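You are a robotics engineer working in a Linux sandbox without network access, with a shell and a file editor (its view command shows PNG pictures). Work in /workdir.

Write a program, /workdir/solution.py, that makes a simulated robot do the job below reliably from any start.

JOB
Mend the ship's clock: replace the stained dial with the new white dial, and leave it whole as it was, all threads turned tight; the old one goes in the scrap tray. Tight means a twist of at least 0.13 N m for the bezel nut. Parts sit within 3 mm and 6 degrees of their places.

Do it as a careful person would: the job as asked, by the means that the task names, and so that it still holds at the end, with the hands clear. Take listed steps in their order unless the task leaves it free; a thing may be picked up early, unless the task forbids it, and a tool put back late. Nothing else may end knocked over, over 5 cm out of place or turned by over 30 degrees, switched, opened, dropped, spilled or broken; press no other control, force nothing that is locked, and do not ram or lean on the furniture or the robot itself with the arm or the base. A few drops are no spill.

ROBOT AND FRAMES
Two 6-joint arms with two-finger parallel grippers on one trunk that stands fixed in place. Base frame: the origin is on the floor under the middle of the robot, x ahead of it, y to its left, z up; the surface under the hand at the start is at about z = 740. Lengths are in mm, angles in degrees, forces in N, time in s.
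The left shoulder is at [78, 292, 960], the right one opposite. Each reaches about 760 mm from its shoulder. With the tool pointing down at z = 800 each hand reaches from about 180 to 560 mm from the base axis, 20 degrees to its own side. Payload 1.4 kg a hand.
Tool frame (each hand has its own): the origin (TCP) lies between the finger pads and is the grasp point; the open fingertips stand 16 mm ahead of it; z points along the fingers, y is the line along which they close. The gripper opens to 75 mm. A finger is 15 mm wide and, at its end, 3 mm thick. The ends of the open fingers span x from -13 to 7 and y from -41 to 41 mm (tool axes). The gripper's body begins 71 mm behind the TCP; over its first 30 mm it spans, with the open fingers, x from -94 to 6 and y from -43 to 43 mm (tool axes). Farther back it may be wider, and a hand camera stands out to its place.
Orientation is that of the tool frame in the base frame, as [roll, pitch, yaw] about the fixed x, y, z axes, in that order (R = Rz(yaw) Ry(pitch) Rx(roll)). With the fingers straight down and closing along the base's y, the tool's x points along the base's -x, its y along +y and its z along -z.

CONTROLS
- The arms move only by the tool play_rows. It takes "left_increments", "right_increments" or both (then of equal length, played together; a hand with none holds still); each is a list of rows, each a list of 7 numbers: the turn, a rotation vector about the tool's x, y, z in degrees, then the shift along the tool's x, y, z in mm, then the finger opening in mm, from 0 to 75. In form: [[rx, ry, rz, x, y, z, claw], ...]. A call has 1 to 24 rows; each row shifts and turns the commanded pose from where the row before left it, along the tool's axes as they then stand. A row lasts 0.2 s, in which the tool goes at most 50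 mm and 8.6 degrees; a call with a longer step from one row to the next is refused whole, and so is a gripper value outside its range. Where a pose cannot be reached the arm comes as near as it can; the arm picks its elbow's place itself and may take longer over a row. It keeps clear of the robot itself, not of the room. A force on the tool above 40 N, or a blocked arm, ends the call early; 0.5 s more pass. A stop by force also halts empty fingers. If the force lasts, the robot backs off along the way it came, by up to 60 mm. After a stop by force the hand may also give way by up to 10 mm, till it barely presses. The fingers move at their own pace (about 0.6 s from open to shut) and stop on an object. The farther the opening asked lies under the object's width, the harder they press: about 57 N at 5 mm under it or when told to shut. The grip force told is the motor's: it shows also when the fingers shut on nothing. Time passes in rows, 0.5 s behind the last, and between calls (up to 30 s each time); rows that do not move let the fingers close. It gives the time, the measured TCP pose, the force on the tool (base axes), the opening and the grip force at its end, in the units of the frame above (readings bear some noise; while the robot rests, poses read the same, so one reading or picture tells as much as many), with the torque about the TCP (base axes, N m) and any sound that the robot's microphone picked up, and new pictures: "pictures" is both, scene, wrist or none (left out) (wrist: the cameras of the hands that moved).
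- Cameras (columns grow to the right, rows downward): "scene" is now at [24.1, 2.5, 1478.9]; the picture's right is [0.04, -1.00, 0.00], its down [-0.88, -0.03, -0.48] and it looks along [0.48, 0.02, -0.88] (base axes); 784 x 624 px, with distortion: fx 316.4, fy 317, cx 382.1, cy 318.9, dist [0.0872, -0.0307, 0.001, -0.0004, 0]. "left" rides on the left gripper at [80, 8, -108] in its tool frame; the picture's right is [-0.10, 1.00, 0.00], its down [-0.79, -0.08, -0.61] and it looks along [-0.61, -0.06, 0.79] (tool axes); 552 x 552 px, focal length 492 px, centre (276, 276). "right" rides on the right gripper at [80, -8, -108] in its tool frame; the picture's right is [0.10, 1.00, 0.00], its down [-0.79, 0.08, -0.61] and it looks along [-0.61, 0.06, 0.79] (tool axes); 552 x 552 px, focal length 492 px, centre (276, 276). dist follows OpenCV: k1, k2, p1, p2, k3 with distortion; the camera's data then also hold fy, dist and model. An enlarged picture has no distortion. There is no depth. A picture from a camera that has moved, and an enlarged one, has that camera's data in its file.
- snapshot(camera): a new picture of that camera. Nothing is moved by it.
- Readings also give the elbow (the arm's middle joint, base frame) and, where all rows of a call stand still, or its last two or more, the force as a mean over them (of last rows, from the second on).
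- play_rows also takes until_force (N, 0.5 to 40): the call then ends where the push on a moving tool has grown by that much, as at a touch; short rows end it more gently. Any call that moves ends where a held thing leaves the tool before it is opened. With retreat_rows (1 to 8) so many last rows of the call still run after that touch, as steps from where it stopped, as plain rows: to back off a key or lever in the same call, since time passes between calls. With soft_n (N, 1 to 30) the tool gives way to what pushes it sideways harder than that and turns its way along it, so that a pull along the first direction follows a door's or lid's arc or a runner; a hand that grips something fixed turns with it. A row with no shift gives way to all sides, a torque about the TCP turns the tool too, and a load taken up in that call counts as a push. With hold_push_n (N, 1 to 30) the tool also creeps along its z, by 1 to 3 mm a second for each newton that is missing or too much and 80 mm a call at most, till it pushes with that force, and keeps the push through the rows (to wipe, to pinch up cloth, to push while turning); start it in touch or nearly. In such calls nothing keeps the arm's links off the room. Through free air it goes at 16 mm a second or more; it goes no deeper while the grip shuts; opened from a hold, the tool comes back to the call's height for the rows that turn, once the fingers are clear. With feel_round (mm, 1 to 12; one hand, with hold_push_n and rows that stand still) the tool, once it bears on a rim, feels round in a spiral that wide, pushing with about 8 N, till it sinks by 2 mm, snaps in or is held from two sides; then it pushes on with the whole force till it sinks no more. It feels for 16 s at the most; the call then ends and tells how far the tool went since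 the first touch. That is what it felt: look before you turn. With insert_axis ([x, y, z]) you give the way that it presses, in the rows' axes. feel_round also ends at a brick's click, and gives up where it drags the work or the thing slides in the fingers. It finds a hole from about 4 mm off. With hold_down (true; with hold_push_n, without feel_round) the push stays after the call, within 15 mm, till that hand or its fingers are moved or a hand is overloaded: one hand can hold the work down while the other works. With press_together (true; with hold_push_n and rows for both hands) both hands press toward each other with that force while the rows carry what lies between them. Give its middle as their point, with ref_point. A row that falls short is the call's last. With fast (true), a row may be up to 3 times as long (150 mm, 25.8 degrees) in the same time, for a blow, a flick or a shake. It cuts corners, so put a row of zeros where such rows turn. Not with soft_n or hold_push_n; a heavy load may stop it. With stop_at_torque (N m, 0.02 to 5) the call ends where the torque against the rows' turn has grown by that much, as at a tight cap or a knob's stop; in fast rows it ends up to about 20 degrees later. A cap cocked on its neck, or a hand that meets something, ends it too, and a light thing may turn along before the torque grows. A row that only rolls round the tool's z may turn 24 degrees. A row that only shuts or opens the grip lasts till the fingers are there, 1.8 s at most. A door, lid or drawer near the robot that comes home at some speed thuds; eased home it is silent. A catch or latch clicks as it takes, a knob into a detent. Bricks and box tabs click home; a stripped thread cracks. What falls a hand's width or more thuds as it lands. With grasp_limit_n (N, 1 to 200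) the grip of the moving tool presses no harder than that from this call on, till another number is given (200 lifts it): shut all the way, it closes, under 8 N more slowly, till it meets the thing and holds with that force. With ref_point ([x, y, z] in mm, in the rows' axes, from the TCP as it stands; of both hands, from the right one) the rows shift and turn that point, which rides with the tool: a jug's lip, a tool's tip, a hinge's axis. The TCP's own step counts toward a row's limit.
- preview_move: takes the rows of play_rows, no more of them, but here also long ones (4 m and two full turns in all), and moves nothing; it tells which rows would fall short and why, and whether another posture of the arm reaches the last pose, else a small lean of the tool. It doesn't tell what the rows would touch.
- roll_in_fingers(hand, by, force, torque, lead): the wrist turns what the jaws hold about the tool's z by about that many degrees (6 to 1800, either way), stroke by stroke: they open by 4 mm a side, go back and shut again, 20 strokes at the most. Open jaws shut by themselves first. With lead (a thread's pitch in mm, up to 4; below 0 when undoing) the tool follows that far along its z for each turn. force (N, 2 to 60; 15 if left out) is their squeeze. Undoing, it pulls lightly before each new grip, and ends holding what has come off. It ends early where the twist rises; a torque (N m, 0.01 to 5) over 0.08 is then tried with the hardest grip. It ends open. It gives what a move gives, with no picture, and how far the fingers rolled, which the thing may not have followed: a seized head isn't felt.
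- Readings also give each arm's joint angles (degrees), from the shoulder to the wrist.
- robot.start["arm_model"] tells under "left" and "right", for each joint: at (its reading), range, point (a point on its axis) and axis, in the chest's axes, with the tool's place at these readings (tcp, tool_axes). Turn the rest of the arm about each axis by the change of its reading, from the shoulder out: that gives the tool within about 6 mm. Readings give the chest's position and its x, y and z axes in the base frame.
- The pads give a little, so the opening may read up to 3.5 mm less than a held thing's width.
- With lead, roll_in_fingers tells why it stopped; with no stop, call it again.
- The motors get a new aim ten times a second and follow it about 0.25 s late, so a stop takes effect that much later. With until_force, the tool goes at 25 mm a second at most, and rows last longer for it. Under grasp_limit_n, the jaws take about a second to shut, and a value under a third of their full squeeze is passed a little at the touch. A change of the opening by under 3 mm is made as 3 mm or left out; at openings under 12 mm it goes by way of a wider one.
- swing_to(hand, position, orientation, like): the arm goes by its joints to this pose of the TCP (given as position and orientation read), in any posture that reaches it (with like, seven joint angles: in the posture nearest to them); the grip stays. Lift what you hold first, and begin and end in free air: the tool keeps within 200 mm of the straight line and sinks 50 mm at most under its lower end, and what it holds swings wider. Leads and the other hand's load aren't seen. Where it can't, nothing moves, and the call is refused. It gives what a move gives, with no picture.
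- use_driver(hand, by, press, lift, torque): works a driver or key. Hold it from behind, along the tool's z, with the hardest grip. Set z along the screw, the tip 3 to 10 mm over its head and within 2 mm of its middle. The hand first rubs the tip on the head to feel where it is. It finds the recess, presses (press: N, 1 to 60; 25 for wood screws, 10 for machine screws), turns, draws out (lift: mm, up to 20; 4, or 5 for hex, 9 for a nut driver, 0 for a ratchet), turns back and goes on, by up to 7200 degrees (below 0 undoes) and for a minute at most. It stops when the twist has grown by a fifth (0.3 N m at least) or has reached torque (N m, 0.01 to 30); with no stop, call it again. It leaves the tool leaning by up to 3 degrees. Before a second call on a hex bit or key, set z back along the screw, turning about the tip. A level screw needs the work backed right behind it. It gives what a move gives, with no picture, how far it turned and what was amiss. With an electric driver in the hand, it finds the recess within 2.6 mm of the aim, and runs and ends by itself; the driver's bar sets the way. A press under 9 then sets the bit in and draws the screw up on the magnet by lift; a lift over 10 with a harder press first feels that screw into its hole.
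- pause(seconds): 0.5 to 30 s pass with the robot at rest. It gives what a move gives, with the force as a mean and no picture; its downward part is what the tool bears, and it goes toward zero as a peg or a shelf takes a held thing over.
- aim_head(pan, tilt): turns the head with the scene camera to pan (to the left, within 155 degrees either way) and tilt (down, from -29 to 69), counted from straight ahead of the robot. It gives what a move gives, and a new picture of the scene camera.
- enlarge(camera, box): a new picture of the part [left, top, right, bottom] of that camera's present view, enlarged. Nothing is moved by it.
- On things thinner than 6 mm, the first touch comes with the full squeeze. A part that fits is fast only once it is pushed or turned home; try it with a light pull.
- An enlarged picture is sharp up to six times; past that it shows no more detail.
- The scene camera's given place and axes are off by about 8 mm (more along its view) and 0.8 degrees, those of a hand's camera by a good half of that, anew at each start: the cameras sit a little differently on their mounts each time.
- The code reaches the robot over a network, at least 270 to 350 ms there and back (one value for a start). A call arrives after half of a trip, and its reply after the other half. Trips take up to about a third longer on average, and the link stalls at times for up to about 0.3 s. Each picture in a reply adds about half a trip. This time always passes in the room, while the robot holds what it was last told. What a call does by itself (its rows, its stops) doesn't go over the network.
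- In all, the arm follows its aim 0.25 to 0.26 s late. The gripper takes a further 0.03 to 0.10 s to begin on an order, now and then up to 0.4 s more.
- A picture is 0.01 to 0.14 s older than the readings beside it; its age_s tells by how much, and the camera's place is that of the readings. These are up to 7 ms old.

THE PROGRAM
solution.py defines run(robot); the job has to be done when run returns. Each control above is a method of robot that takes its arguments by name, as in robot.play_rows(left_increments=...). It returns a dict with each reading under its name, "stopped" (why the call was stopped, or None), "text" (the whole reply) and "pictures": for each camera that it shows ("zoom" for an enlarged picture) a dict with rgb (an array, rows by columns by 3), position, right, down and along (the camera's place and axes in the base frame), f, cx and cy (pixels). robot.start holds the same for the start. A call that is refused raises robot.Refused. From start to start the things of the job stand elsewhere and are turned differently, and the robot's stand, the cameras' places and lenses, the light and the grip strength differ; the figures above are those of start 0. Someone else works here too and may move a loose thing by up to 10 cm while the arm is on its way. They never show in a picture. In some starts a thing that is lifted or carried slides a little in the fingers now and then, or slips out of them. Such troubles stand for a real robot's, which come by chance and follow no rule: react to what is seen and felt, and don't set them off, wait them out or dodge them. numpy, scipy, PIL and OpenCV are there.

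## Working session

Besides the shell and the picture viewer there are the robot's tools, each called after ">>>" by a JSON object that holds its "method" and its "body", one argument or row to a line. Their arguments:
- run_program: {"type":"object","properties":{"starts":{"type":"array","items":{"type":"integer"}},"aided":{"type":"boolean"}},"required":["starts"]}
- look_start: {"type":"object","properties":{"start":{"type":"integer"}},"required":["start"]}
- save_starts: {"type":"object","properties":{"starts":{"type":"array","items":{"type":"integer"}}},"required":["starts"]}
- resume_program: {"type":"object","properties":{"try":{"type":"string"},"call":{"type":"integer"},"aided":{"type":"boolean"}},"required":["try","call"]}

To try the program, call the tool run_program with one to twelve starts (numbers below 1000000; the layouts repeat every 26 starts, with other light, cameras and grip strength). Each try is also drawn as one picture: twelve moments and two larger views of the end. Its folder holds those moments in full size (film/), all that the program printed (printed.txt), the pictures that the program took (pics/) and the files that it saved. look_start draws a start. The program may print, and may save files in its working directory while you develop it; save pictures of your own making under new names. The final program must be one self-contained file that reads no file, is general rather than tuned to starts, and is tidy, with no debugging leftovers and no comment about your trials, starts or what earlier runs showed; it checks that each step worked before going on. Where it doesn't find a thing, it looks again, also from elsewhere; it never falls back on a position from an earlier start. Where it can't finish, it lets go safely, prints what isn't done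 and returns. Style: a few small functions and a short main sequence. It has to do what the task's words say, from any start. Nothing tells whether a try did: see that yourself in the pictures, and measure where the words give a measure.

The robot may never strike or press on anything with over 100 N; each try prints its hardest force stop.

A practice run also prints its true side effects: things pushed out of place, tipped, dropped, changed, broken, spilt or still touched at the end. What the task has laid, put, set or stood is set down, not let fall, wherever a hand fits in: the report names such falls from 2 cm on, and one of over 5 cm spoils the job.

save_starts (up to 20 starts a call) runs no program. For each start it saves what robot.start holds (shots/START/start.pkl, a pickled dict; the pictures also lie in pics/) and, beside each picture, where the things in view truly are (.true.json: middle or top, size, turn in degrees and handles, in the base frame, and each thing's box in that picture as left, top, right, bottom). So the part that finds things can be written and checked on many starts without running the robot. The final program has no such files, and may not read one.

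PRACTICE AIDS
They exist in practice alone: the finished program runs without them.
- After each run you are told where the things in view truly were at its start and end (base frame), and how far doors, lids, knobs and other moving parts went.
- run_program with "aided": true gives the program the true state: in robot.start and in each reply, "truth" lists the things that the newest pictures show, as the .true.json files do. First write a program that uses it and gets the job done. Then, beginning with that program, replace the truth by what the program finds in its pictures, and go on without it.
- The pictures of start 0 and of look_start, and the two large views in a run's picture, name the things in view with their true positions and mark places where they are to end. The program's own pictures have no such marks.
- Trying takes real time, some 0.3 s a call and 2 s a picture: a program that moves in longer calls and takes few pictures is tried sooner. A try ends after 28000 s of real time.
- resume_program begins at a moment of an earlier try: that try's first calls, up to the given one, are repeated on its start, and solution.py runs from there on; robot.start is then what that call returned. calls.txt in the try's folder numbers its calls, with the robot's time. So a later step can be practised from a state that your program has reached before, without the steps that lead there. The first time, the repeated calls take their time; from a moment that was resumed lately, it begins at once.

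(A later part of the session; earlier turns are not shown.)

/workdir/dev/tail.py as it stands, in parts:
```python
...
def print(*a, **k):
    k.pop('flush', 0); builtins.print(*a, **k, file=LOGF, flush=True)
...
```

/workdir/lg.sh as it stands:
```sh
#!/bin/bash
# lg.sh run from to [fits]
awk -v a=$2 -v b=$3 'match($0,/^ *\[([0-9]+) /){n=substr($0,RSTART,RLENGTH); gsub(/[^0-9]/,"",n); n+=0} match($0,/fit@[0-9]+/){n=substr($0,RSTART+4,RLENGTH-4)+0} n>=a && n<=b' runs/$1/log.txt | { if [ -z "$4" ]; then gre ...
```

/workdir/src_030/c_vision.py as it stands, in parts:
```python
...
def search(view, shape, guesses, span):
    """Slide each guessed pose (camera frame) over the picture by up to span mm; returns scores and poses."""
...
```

>>> {"method": "run_program", "body": {
  "starts": [63,64,70,72,75,77,66,69,73,65,58,68],
  "aided": true
}}

```text
start 63: the program ran to its end; ended at 1507 s after 594 calls; force stops 1, the hardest at 40 N; side effects: none; picture: runs/030_start63/film.png
truly, at the start (base frame, mm): clock case middle [319.0, 55.0, 783.0], turned -63.0 degrees; white dial middle [438.0, 275.0, 745.0], turned -23.0 degrees; glazed bezel middle [305.0, 48.0, 800.0], turned -63.0 degrees; hour hand middle [315.0, 63.0, 792.0], turned -63.0 degrees; minute hand middle [327.0, 43.0, 800.0], turned -63.0 degrees; bezel nut middle [373.0, 14.0, 822.0], turned -63.0 degrees; bezel nut middle [318.0, 124.0, 822.0], turned -63.0 degrees; bezel nut middle [250.0, 21.0, 822.0], turned -63.0 degrees; stained dial middle [315.0, 54.0, 789.0], turned -63.0 degrees; scrap tray top [430.0, -182.0, 744.0], turned -90.0 degrees; scrap tray middle [430.0, -182.0, 748.0], turned -90.0 degrees; ship clock leaflet middle [703.0, 135.0, 873.0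], turned -94.0 degrees; red lock knob middle [288.0, 522.0, 746.0], turned -90.0 degrees; rest saddle middle [366.0, 524.0, 759.0], turned -90.0 degrees; tailstock middle [458.0, 519.0, 780.0], turned -90.0 degrees
truly, at the end (base frame, mm): clock case middle [318.0, 56.0, 783.0], turned -64.0 degrees; white dial middle [314.0, 54.0, 789.0], turned -64.0 degrees; glazed bezel middle [305.0, 49.0, 800.0], turned -63.0 degrees; hour hand middle [314.0, 64.0, 792.0], turned -64.0 degrees; minute hand middle [327.0, 44.0, 800.0], turned -61.0 degrees; bezel nut middle [372.0, 14.0, 822.0], turned 78.0 degrees; bezel nut middle [317.0, 124.0, 822.0], turned 101.0 degrees; bezel nut middle [250.0, 22.0, 822.0], turned 154.0 degrees; stained dial middle [435.0, -185.0, 749.0], turned -111.0 degrees; scrap tray top [430.0, -182.0, 744.0], turned -90.0 degrees; red lock knob middle [288.0, 522.0, 746.0], turned -90.0 degrees; steel clamp nut middle [230.0, 522.0, 747.0], turned -90.0 degrees; rest saddle middle [366.0, 524.0, 759.0], turned -90.0 degrees; tail runner middle [300.0, 632.0, 766.0], turned -90.0 degrees; tailstock middle [458.0, 519.0, 780.0], turned -90.0 degrees; scrap tray middle [430.0, -182.0, 748.0], turned -90.0 degrees
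ALL DONE
calls 594 sim 1506.9 real 5172

start 64: the program ran to its end; ended at 1456 s after 585 calls; force stops 0; side effects: none; picture: runs/030_start64/film.png
truly, at the start (base frame, mm): clock case middle [440.0, 74.0, 783.0], turned -71.0 degrees; white dial middle [562.0, 251.0, 745.0], turned -4.0 degrees; glazed bezel middle [425.0, 69.0, 800.0], turned -71.0 degrees; hour hand middle [437.0, 82.0, 792.0], turned -71.0 degrees; minute hand middle [446.0, 61.0, 800.0], turned -71.0 degrees; bezel nut middle [488.0, 26.0, 822.0], turned -71.0 degrees; bezel nut middle [448.0, 142.0, 822.0], turned -71.0 degrees; bezel nut middle [367.0, 49.0, 822.0], turned -71.0 degrees; stained dial middle [436.0, 73.0, 789.0], turned -71.0 degrees; scrap tray top [530.0, -182.0, 744.0], turned -90.0 degrees; scrap tray middle [530.0, -182.0, 748.0], turned -90.0 degrees
truly, at the end (base frame, mm): clock case middle [439.0, 74.0, 783.0], turned -70.0 degrees; white dial middle [436.0, 73.0, 789.0], turned -70.0 degrees; glazed bezel middle [426.0, 69.0, 800.0], turned -70.0 degrees; hour hand middle [437.0, 82.0, 792.0], turned -70.0 degrees; minute hand middle [447.0, 61.0, 800.0], turned -69.0 degrees; bezel nut middle [489.0, 27.0, 822.0], turned -87.0 degrees; bezel nut middle [447.0, 142.0, 822.0], turned 75.0 degrees; bezel nut middle [368.0, 48.0, 822.0], turned 124.0 degrees; stained dial middle [539.0, -180.0, 749.0], turned -58.0 degrees; scrap tray top [530.0, -182.0, 744.0], turned -90.0 degrees; steel clamp nut middle [330.0, 522.0, 747.0], turned -90.0 degrees; rest saddle middle [466.0, 524.0, 759.0], turned -90.0 degrees; tail runner middle [400.0, 632.0, 766.0], turned -90.0 degrees; scrap tray middle [530.0, -182.0, 748.0], turned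 -90.0 degrees; tailstock middle [558.0, 519.0, 780.0], turned -90.0 degrees; step chuck middle [400.0, 747.0, 766.0], turned -90.0 degrees
ALL DONE
calls 585 sim 1455.5 real 5068

start 70: the program ran to its end; ended at 1625 s after 676 calls; force stops 0; side effects: none; picture: runs/030_start70/film.png
truly, at the start (base frame, mm): clock case middle [434.0, 115.0, 783.0], turned -110.0 degrees; white dial middle [387.0, 320.0, 745.0], turned 74.0 degrees; glazed bezel middle [420.0, 121.0, 800.0], turned -110.0 degrees; hour hand middle [437.0, 124.0, 792.0], turned -110.0 degrees; minute hand middle [431.0, 101.0, 800.0], turned -110.0 degrees; bezel nut middle [441.0, 47.0, 822.0], turned -110.0 degrees; bezel nut middle [484.0, 163.0, 822.0], turned -110.0 degrees; bezel nut middle [362.0, 142.0, 822.0], turned -110.0 degrees; stained dial middle [431.0, 117.0, 789.0], turned -110.0 degrees; scrap tray middle [480.0, -182.0, 748.0], turned -90.0 degrees; red lock knob middle [338.0, 522.0, 746.0], turned -90.0 degrees; steel clamp nut middle [280.0, 522.0, 747.0], turned -90.0 degrees; rest saddle middle [417.0, 524.0, 759.0], turned -90.0 degrees; tailstock middle [508.0, 519.0, 780.0], turned -90.0 degrees; ship clock leaflet middle [729.0, 104.0, 873.0], turned -86.0 degrees
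truly, at the end (base frame, mm): clock case middle [434.0, 116.0, 783.0], turned -109.0 degrees; white dial middle [431.0, 117.0, 789.0], turned -109.0 degrees; glazed bezel middle [420.0, 121.0, 800.0], turned -109.0 degrees; hour hand middle [437.0, 124.0, 792.0], turned -110.0 degrees; minute hand middle [431.0, 101.0, 800.0], turned -109.0 degrees; bezel nut middle [442.0, 48.0, 822.0], turned -52.0 degrees; bezel nut middle [483.0, 164.0, 822.0], turned 97.0 degrees; bezel nut middle [362.0, 141.0, 822.0], turned -141.0 degrees; stained dial middle [481.0, -184.0, 749.0], turned 105.0 degrees; scrap tray top [480.0, -182.0, 744.0], turned -90.0 degrees; steel clamp nut middle [280.0, 522.0, 747.0], turned -90.0 degrees; red lock knob middle [338.0, 522.0, 746.0], turned -90.0 degrees; rest saddle middle [417.0, 524.0, 759.0], turned -90.0 degrees; tail runner middle [350.0, 632.0, 766.0], turned -90.0 degrees; tailstock middle [508.0, 519.0, 780.0], turned -90.0 degrees; scrap tray middle [480.0, -182.0, 748.0], turned -90.0 degrees
ALL DONE
calls 676 sim 1624.7 real 5724

start 72: the program ran to its end; ended at 1657 s after 632 calls; force stops 0; side effects: none; picture: runs/030_start72/film.png
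truly, at the start (base frame, mm): clock case middle [435.0, 73.0, 783.0], turned -26.0 degrees; white dial middle [402.0, 293.0, 745.0], turned -73.0 degrees; glazed bezel middle [429.0, 59.0, 800.0], turned -26.0 degrees; hour hand middle [428.0, 77.0, 792.0], turned -26.0 degrees; minute hand middle [449.0, 69.0, 800.0], turned -26.0 degrees; bezel nut middle [504.0, 73.0, 822.0], turned -26.0 degrees; bezel nut middle [393.0, 127.0, 822.0], turned -26.0 degrees; bezel nut middle [402.0, 4.0, 822.0], turned -26.0 degrees; stained dial middle [434.0, 70.0, 789.0], turned -26.0 degrees; red lock knob middle [338.0, 472.0, 746.0], turned -90.0 degrees; steel clamp nut middle [280.0, 472.0, 747.0], turned -90.0 degrees; rest saddle middle [417.0, 474.0, 759.0], turned -90.0 degrees; scrap tray middle [480.0, -232.0, 748.0], turned -90.0 degrees; tailstock middle [508.0, 469.0, 780.0], turned -90.0 degrees; tail runner middle [350.0, 582.0, 766.0], turned -90.0 degrees
truly, at the end (base frame, mm): clock case middle [435.0, 73.0, 783.0], turned -26.0 degrees; white dial middle [433.0, 70.0, 789.0], turned -27.0 degrees; glazed bezel middle [428.0, 60.0, 800.0], turned -26.0 degrees; hour hand middle [427.0, 77.0, 792.0], turned -27.0 degrees; minute hand middle [449.0, 68.0, 800.0], turned -27.0 degrees; bezel nut middle [503.0, 73.0, 822.0], turned 15.0 degrees; bezel nut middle [393.0, 127.0, 822.0], turned 144.0 degrees; bezel nut middle [401.0, 5.0, 822.0], turned 139.0 degrees; stained dial middle [484.0, -234.0, 749.0], turned -132.0 degrees; scrap tray top [480.0, -232.0, 744.0], turned -90.0 degrees; steel clamp nut middle [280.0, 472.0, 747.0], turned -90.0 degrees; red lock knob middle [338.0, 472.0, 746.0], turned -90.0 degrees; rest saddle middle [417.0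, 474.0, 759.0], turned -90.0 degrees; tail runner middle [350.0, 582.0, 766.0], turned -90.0 degrees; scrap tray middle [480.0, -232.0, 748.0], turned -90.0 degrees; tailstock middle [508.0, 469.0, 780.0], turned -90.0 degrees
ALL DONE
calls 632 sim 1657.2 real 5633

start 75: the program ran to its end; ended at 1393 s after 530 calls; force stops 0; side effects: none; picture: runs/030_start75/film.png
truly, at the start (base frame, mm): clock case middle [353.0, 31.0, 783.0], turned -122.0 degrees; white dial middle [440.0, 262.0, 745.0], turned 176.0 degrees; glazed bezel middle [340.0, 39.0, 800.0], turned -122.0 degrees; hour hand middle [358.0, 39.0, 792.0], turned -122.0 degrees; minute hand middle [347.0, 18.0, 800.0], turned -122.0 degrees; bezel nut middle [346.0, -37.0, 822.0], turned -122.0 degrees; bezel nut middle [411.0, 67.0, 822.0], turned -122.0 degrees; bezel nut middle [288.0, 72.0, 822.0], turned -122.0 degrees; stained dial middle [350.0, 33.0, 789.0], turned -122.0 degrees; scrap tray top [480.0, -182.0, 744.0], turned -90.0 degrees; scrap tray middle [480.0, -182.0, 748.0], turned -90.0 degrees; steel clamp nut middle [280.0, 522.0, 747.0], turned -90.0 degrees; red lock knob middle [338.0, 522.0, 746.0], turned -90.0 degrees; ship clock leaflet middle [708.0, 44.0, 873.0], turned -87.0 degrees; rest saddle middle [417.0, 524.0, 759.0], turned -90.0 degrees
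truly, at the end (base frame, mm): clock case middle [353.0, 31.0, 783.0], turned -123.0 degrees; white dial middle [350.0, 33.0, 789.0], turned -123.0 degrees; glazed bezel middle [340.0, 39.0, 800.0], turned -122.0 degrees; hour hand middle [358.0, 39.0, 792.0], turned -124.0 degrees; minute hand middle [348.0, 18.0, 800.0], turned -120.0 degrees; bezel nut middle [345.0, -37.0, 822.0], turned 51.0 degrees; bezel nut middle [411.0, 67.0, 822.0], turned 38.0 degrees; bezel nut middle [288.0, 73.0, 822.0], turned 26.0 degrees; stained dial middle [482.0, -181.0, 749.0], turned -148.0 degrees; scrap tray top [480.0, -182.0, 744.0], turned -90.0 degrees; steel clamp nut middle [280.0, 522.0, 747.0], turned -90.0 degrees; red lock knob middle [338.0, 522.0, 746.0], turned -90.0 degrees; rest saddle middle [417.0, 524.0, 759.0], turned -90.0 degrees; tail runner middle [350.0, 632.0, 766.0], turned -90.0 degrees; tailstock middle [508.0, 519.0, 780.0], turned -90.0 degrees; scrap tray middle [480.0, -182.0, 748.0], turned -90.0 degrees
ALL DONE
calls 530 sim 1392.4 real 4605

start 77: the program ran to its end; ended at 1508 s after 583 calls; force stops 0; side effects: none; picture: runs/030_start77/film.png
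truly, at the start (base frame, mm): clock case middle [381.0, -36.0, 783.0], turned -85.0 degrees; white dial middle [423.0, 150.0, 745.0], turned 89.0 degrees; glazed bezel middle [366.0, -38.0, 800.0], turned -85.0 degrees; hour hand middle [381.0, -28.0, 792.0], turned -85.0 degrees; minute hand middle [385.0, -51.0, 800.0], turned -85.0 degrees; bezel nut middle [417.0, -95.0, 822.0], turned -85.0 degrees; bezel nut middle [406.0, 28.0, 822.0], turned -85.0 degrees; bezel nut middle [305.0, -43.0, 822.0], turned -85.0 degrees; stained dial middle [378.0, -37.0, 789.0], turned -85.0 degrees; scrap tray top [430.0, -282.0, 744.0], turned -90.0 degrees; scrap tray middle [430.0, -282.0, 748.0], turned -90.0 degrees; ship clock leaflet middle [630.0, 35.0, 873.0], turned -96.0 degrees; red lock knob middle [288.0, 422.0, 746.0], turned -90.0 degrees; steel clamp nut middle [230.0, 422.0, 747.0], turned -90.0 degrees
truly, at the end (base frame, mm): clock case middle [381.0, -36.0, 783.0], turned -84.0 degrees; white dial middle [378.0, -37.0, 789.0], turned -84.0 degrees; glazed bezel middle [365.0, -38.0, 800.0], turned -85.0 degrees; hour hand middle [380.0, -28.0, 792.0], turned -84.0 degrees; minute hand middle [384.0, -51.0, 800.0], turned -84.0 degrees; bezel nut middle [417.0, -94.0, 822.0], turned 34.0 degrees; bezel nut middle [404.0, 28.0, 822.0], turned 88.0 degrees; bezel nut middle [305.0, -44.0, 822.0], turned 139.0 degrees; stained dial middle [428.0, -283.0, 749.0], turned -127.0 degrees; scrap tray top [430.0, -282.0, 744.0], turned -90.0 degrees; red lock knob middle [288.0, 422.0, 746.0], turned -90.0 degrees; steel clamp nut middle [230.0, 422.0, 747.0], turned -90.0 degrees; rest saddle middle [367.0, 424.0, 759.0], turned -90.0 degrees; tail runner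 middle [300.0, 532.0, 766.0], turned -90.0 degrees; tailstock middle [458.0, 419.0, 780.0], turned -90.0 degrees; scrap tray middle [430.0, -282.0, 748.0], turned -90.0 degrees
ALL DONE
calls 583 sim 1508.1 real 5363

start 66: the program ran to its end; ended at 1543 s after 571 calls; force stops 0; side effects: none; picture: runs/030_start66/film.png
truly, at the start (base frame, mm): clock case middle [269.0, 45.0, 783.0], turned -61.0 degrees; white dial middle [496.0, 0.0, 745.0], turned 11.0 degrees; glazed bezel middle [256.0, 38.0, 800.0], turned -61.0 degrees; hour hand middle [265.0, 53.0, 792.0], turned -61.0 degrees; minute hand middle [278.0, 34.0, 800.0], turned -61.0 degrees; bezel nut middle [326.0, 6.0, 822.0], turned -61.0 degrees; bezel nut middle [266.0, 114.0, 822.0], turned -61.0 degrees; bezel nut middle [203.0, 8.0, 822.0], turned -61.0 degrees; stained dial middle [266.0, 44.0, 789.0], turned -61.0 degrees; scrap tray middle [430.0, -182.0, 748.0], turned -90.0 degrees; red lock knob middle [288.0, 522.0, 746.0], turned -90.0 degrees; steel clamp nut middle [230.0, 522.0, 747.0], turned -90.0 degrees; ship clock leaflet middle [694.0, -25.0, 873.0], turned -91.0 degrees; rest saddle middle [366.0, 524.0, 759.0], turned -90.0 degrees
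truly, at the end (base frame, mm): clock case middle [269.0, 45.0, 783.0], turned -61.0 degrees; white dial middle [266.0, 43.0, 789.0], turned -60.0 degrees; glazed bezel middle [256.0, 38.0, 800.0], turned -61.0 degrees; hour hand middle [265.0, 53.0, 792.0], turned -61.0 degrees; minute hand middle [278.0, 34.0, 800.0], turned -61.0 degrees; bezel nut middle [326.0, 6.0, 822.0], turned 67.0 degrees; bezel nut middle [265.0, 114.0, 822.0], turned -165.0 degrees; bezel nut middle [203.0, 8.0, 822.0], turned -31.0 degrees; stained dial middle [438.0, -173.0, 749.0], turned -67.0 degrees; scrap tray top [430.0, -182.0, 744.0], turned -90.0 degrees; steel clamp nut middle [230.0, 522.0, 747.0], turned -90.0 degrees; red lock knob middle [288.0, 522.0, 746.0], turned -90.0 degrees; rest saddle middle [366.0, 524.0, 759.0], turned -90.0 degrees; tail runner middle [300.0, 632.0, 766.0], turned -90.0 degrees; tailstock middle [458.0, 519.0, 780.0], turned -90.0 degrees; scrap tray middle [430.0, -182.0, 748.0], turned -90.0 degrees
ALL DONE
calls 571 sim 1542.4 real 5296

start 69: the program ran to its end; ended at 1501 s after 583 calls; force stops 0; side effects: none; picture: runs/030_start69/film.png
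truly, at the start (base frame, mm): clock case middle [489.0, 79.0, 783.0], turned -141.0 degrees; white dial middle [480.0, 332.0, 745.0], turned -134.0 degrees; glazed bezel middle [479.0, 91.0, 800.0], turned -141.0 degrees; hour hand middle [495.0, 85.0, 792.0], turned -141.0 degrees; minute hand middle [479.0, 68.0, 800.0], turned -141.0 degrees; bezel nut middle [459.0, 17.0, 822.0], turned -141.0 degrees; bezel nut middle [555.0, 94.0, 822.0], turned -141.0 degrees; bezel nut middle [441.0, 139.0, 822.0], turned -141.0 degrees; stained dial middle [486.0, 82.0, 789.0], turned -141.0 degrees; scrap tray top [530.0, -182.0, 744.0], turned -90.0 degrees; scrap tray middle [530.0, -182.0, 748.0], turned -90.0 degrees
truly, at the end (base frame, mm): clock case middle [489.0, 80.0, 783.0], turned -141.0 degrees; white dial middle [487.0, 82.0, 789.0], turned -142.0 degrees; glazed bezel middle [480.0, 91.0, 800.0], turned -141.0 degrees; hour hand middle [496.0, 85.0, 792.0], turned -142.0 degrees; minute hand middle [479.0, 69.0, 800.0], turned -140.0 degrees; bezel nut middle [460.0, 18.0, 822.0], turned 88.0 degrees; bezel nut middle [555.0, 95.0, 822.0], turned 173.0 degrees; bezel nut middle [441.0, 139.0, 822.0], turned 23.0 degrees; stained dial middle [536.0, -179.0, 749.0], turned -178.0 degrees; scrap tray top [530.0, -182.0, 744.0], turned -90.0 degrees; steel clamp nut middle [330.0, 522.0, 747.0], turned -90.0 degrees; red lock knob middle [388.0, 522.0, 746.0], turned -90.0 degrees; rest saddle middle [466.0, 524.0, 759.0], turned -90.0 degrees; tail runner middle [400.0, 632.0, 766.0], turned -90.0 degrees; tailstock middle [558.0, 519.0, 780.0], turned -90.0 degrees; scrap tray middle [530.0, -182.0, 748.0], turned -90.0 degrees
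ALL DONE
calls 583 sim 1500.4 real 5273

start 73: the program ran to its end; ended at 1765 s after 809 calls; force stops 0; side effects: none; picture: runs/030_start73/film.png
truly, at the start (base frame, mm): clock case middle [452.0, 8.0, 783.0], turned -100.0 degrees; white dial middle [241.0, 155.0, 745.0], turned -107.0 degrees; glazed bezel middle [437.0, 11.0, 800.0], turned -100.0 degrees; hour hand middle [454.0, 17.0, 792.0], turned -100.0 degrees; minute hand middle [452.0, -7.0, 800.0], turned -100.0 degrees; bezel nut middle [471.0, -58.0, 822.0], turned -100.0 degrees; bezel nut middle [493.0, 63.0, 822.0], turned -100.0 degrees; bezel nut middle [377.0, 22.0, 822.0], turned -100.0 degrees; stained dial middle [449.0, 9.0, 789.0], turned -100.0 degrees; scrap tray top [430.0, -232.0, 744.0], turned -90.0 degrees; scrap tray middle [430.0, -232.0, 748.0], turned -90.0 degrees; red lock knob middle [288.0, 472.0, 746.0], turned -90.0 degrees; steel clamp nut middle [230.0, 472.0, 747.0], turned -90.0 degrees; rest saddle middle [367.0, 474.0, 759.0], turned -90.0 degrees; tailstock middle [458.0, 469.0, 780.0], turned -90.0 degrees; ship clock leaflet middle [704.0, 29.0, 873.0], turned -87.0 degrees
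truly, at the end (base frame, mm): clock case middle [451.0, 8.0, 783.0], turned -101.0 degrees; white dial middle [448.0, 9.0, 789.0], turned -91.0 degrees; glazed bezel middle [476.0, 207.0, 756.0], turned -149.0 degrees; hour hand middle [453.0, 16.0, 793.0], turned -103.0 degrees; minute hand middle [332.0, -54.0, 744.0], turned 8.0 degrees; bezel nut middle [407.0, -104.0, 746.0], turned 34.0 degrees; bezel nut middle [377.0, 109.0, 746.0], turned 72.0 degrees; bezel nut middle [327.0, 22.0, 746.0], turned 11.0 degrees; stained dial middle [430.0, -235.0, 749.0], turned -118.0 degrees; scrap tray top [430.0, -232.0, 744.0], turned -90.0 degrees; red lock knob middle [288.0, 472.0, 746.0], turned -90.0 degrees; steel clamp nut middle [230.0, 472.0, 747.0], turned -90.0 degrees; rest saddle middle [367.0, 474.0, 759.0], turned -90.0 degrees; tail runner middle [300.0, 582.0, 766.0], turned -90.0 degrees; tailstock middle [458.0, 469.0, 780.0], turned -90.0 degrees; scrap tray middle [430.0, -232.0, 748.0], turned -90.0 degrees
GAVE UP install has failed for the hour hand
calls 809 sim 1764.8 real 6426

start 65: the program ran to its end; ended at 1442 s after 562 calls; force stops 0; side effects: none; picture: runs/030_start65/film.png
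truly, at the start (base frame, mm): clock case middle [452.0, 47.0, 783.0], turned -89.0 degrees; white dial middle [395.0, 257.0, 745.0], turned 110.0 degrees; glazed bezel middle [437.0, 47.0, 800.0], turned -89.0 degrees; hour hand middle [452.0, 56.0, 792.0], turned -89.0 degrees; minute hand middle [455.0, 32.0, 800.0], turned -89.0 degrees; bezel nut middle [484.0, -14.0, 822.0], turned -89.0 degrees; bezel nut middle [481.0, 109.0, 822.0], turned -89.0 degrees; bezel nut middle [376.0, 45.0, 822.0], turned -89.0 degrees; stained dial middle [449.0, 47.0, 789.0], turned -89.0 degrees; scrap tray top [430.0, -182.0, 744.0], turned -90.0 degrees; scrap tray middle [430.0, -182.0, 748.0], turned -90.0 degrees; ship clock leaflet middle [671.0, 48.0, 873.0], turned -94.0 degrees; red lock knob middle [288.0, 522.0, 746.0], turned -90.0 degrees; rest saddle middle [367.0, 524.0, 759.0], turned -90.0 degrees; tailstock middle [458.0, 519.0, 780.0], turned -90.0 degrees
truly, at the end (base frame, mm): clock case middle [452.0, 47.0, 783.0], turned -88.0 degrees; white dial middle [449.0, 47.0, 789.0], turned -88.0 degrees; glazed bezel middle [436.0, 47.0, 800.0], turned -88.0 degrees; hour hand middle [452.0, 56.0, 792.0], turned -89.0 degrees; minute hand middle [455.0, 33.0, 800.0], turned -86.0 degrees; bezel nut middle [484.0, -13.0, 822.0], turned 23.0 degrees; bezel nut middle [480.0, 110.0, 822.0], turned 132.0 degrees; bezel nut middle [376.0, 45.0, 822.0], turned -176.0 degrees; stained dial middle [435.0, -176.0, 749.0], turned -45.0 degrees; scrap tray top [430.0, -182.0, 744.0], turned -90.0 degrees; red lock knob middle [288.0, 522.0, 746.0], turned -90.0 degrees; steel clamp nut middle [230.0, 522.0, 747.0], turned -90.0 degrees; rest saddle middle [367.0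, 524.0, 759.0], turned -90.0 degrees; tailstock middle [458.0, 519.0, 780.0], turned -90.0 degrees; tail runner middle [300.0, 632.0, 766.0], turned -90.0 degrees; scrap tray middle [430.0, -182.0, 748.0], turned -90.0 degrees
ALL DONE
calls 562 sim 1441.8 real 4987

start 58: the program ran to its end; ended at 1631 s after 652 calls; force stops 0; side effects: none; picture: runs/030_start58/film.png
truly, at the start (base frame, mm): clock case middle [273.0, 100.0, 783.0], turned -96.0 degrees; white dial middle [399.0, -74.0, 745.0], turned 17.0 degrees; glazed bezel middle [258.0, 102.0, 800.0], turned -96.0 degrees; hour hand middle [274.0, 109.0, 792.0], turned -96.0 degrees; minute hand middle [273.0, 86.0, 800.0], turned -96.0 degrees; bezel nut middle [296.0, 36.0, 822.0], turned -96.0 degrees; bezel nut middle [309.0, 158.0, 822.0], turned -96.0 degrees; bezel nut middle [197.0, 109.0, 822.0], turned -96.0 degrees; stained dial middle [269.0, 101.0, 789.0], turned -96.0 degrees; scrap tray top [430.0, -232.0, 744.0], turned -90.0 degrees; scrap tray middle [430.0, -232.0, 748.0], turned -90.0 degrees; red lock knob middle [288.0, 472.0, 746.0], turned -90.0 degrees; rest saddle middle [367.0, 474.0, 759.0], turned -90.0 degrees; steel clamp nut middle [230.0, 472.0, 747.0], turned -90.0 degrees; tailstock middle [458.0, 469.0, 780.0], turned -90.0 degrees; tail runner middle [300.0, 582.0, 766.0], turned -90.0 degrees
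truly, at the end (base frame, mm): clock case middle [272.0, 100.0, 783.0], turned -96.0 degrees; white dial middle [269.0, 100.0, 789.0], turned -96.0 degrees; glazed bezel middle [257.0, 101.0, 800.0], turned -96.0 degrees; hour hand middle [273.0, 108.0, 792.0], turned -95.0 degrees; minute hand middle [273.0, 85.0, 800.0], turned -96.0 degrees; bezel nut middle [296.0, 35.0, 822.0], turned 139.0 degrees; bezel nut middle [308.0, 158.0, 822.0], turned 68.0 degrees; bezel nut middle [196.0, 107.0, 822.0], turned -8.0 degrees; stained dial middle [433.0, -233.0, 749.0], turned -140.0 degrees; scrap tray top [430.0, -232.0, 744.0], turned -90.0 degrees; red lock knob middle [288.0, 472.0, 746.0], turned -90.0 degrees; steel clamp nut middle [230.0, 472.0, 747.0], turned -90.0 degrees; rest saddle middle [367.0, 474.0, 759.0], turned -90.0 degrees; tail runner middle [300.0, 582.0, 766.0], turned -90.0 degrees; tailstock middle [458.0, 469.0, 780.0], turned -90.0 degrees; scrap tray middle [430.0, -232.0, 748.0], turned -90.0 degrees
ALL DONE
calls 652 sim 1630.5 real 5735

start 68: the program ran to its end; ended at 1695 s after 645 calls; force stops 0; side effects: none; picture: runs/030_start68/film.png
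truly, at the start (base frame, mm): clock case middle [494.0, 72.0, 783.0], turned -94.0 degrees; white dial middle [504.0, 300.0, 745.0], turned -66.0 degrees; glazed bezel middle [479.0, 73.0, 800.0], turned -94.0 degrees; hour hand middle [495.0, 80.0, 792.0], turned -94.0 degrees; minute hand middle [495.0, 57.0, 800.0], turned -94.0 degrees; bezel nut middle [520.0, 8.0, 822.0], turned -94.0 degrees; bezel nut middle [528.0, 131.0, 822.0], turned -94.0 degrees; bezel nut middle [418.0, 77.0, 822.0], turned -94.0 degrees; stained dial middle [490.0, 72.0, 789.0], turned -94.0 degrees; scrap tray top [530.0, -182.0, 744.0], turned -90.0 degrees; scrap tray middle [530.0, -182.0, 748.0], turned -90.0 degrees; steel clamp nut middle [330.0, 522.0, 747.0], turned -90.0 degrees
truly, at the end (base frame, mm): clock case middle [494.0, 71.0, 783.0], turned -94.0 degrees; white dial middle [490.0, 71.0, 789.0], turned -94.0 degrees; glazed bezel middle [478.0, 72.0, 800.0], turned -94.0 degrees; hour hand middle [494.0, 80.0, 792.0], turned -93.0 degrees; minute hand middle [495.0, 56.0, 800.0], turned -94.0 degrees; bezel nut middle [520.0, 8.0, 822.0], turned 20.0 degrees; bezel nut middle [528.0, 130.0, 822.0], turned 74.0 degrees; bezel nut middle [417.0, 76.0, 822.0], turned 113.0 degrees; stained dial middle [526.0, -186.0, 749.0], turned -140.0 degrees; scrap tray top [530.0, -182.0, 744.0], turned -90.0 degrees; steel clamp nut middle [330.0, 522.0, 747.0], turned -90.0 degrees; rest saddle middle [467.0, 524.0, 759.0], turned -90.0 degrees; tail runner middle [400.0, 632.0, 766.0], turned -90.0 degrees; scrap tray middle [530.0, -182.0, 748.0], turned -90.0 degrees; tailstock middle [558.0, 519.0, 780.0], turned -90.0 degrees; black drill chuck middle [328.0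, 737.0, 766.0], turned 10.0 degrees
ALL DONE
calls 645 sim 1694.3 real 5953
```

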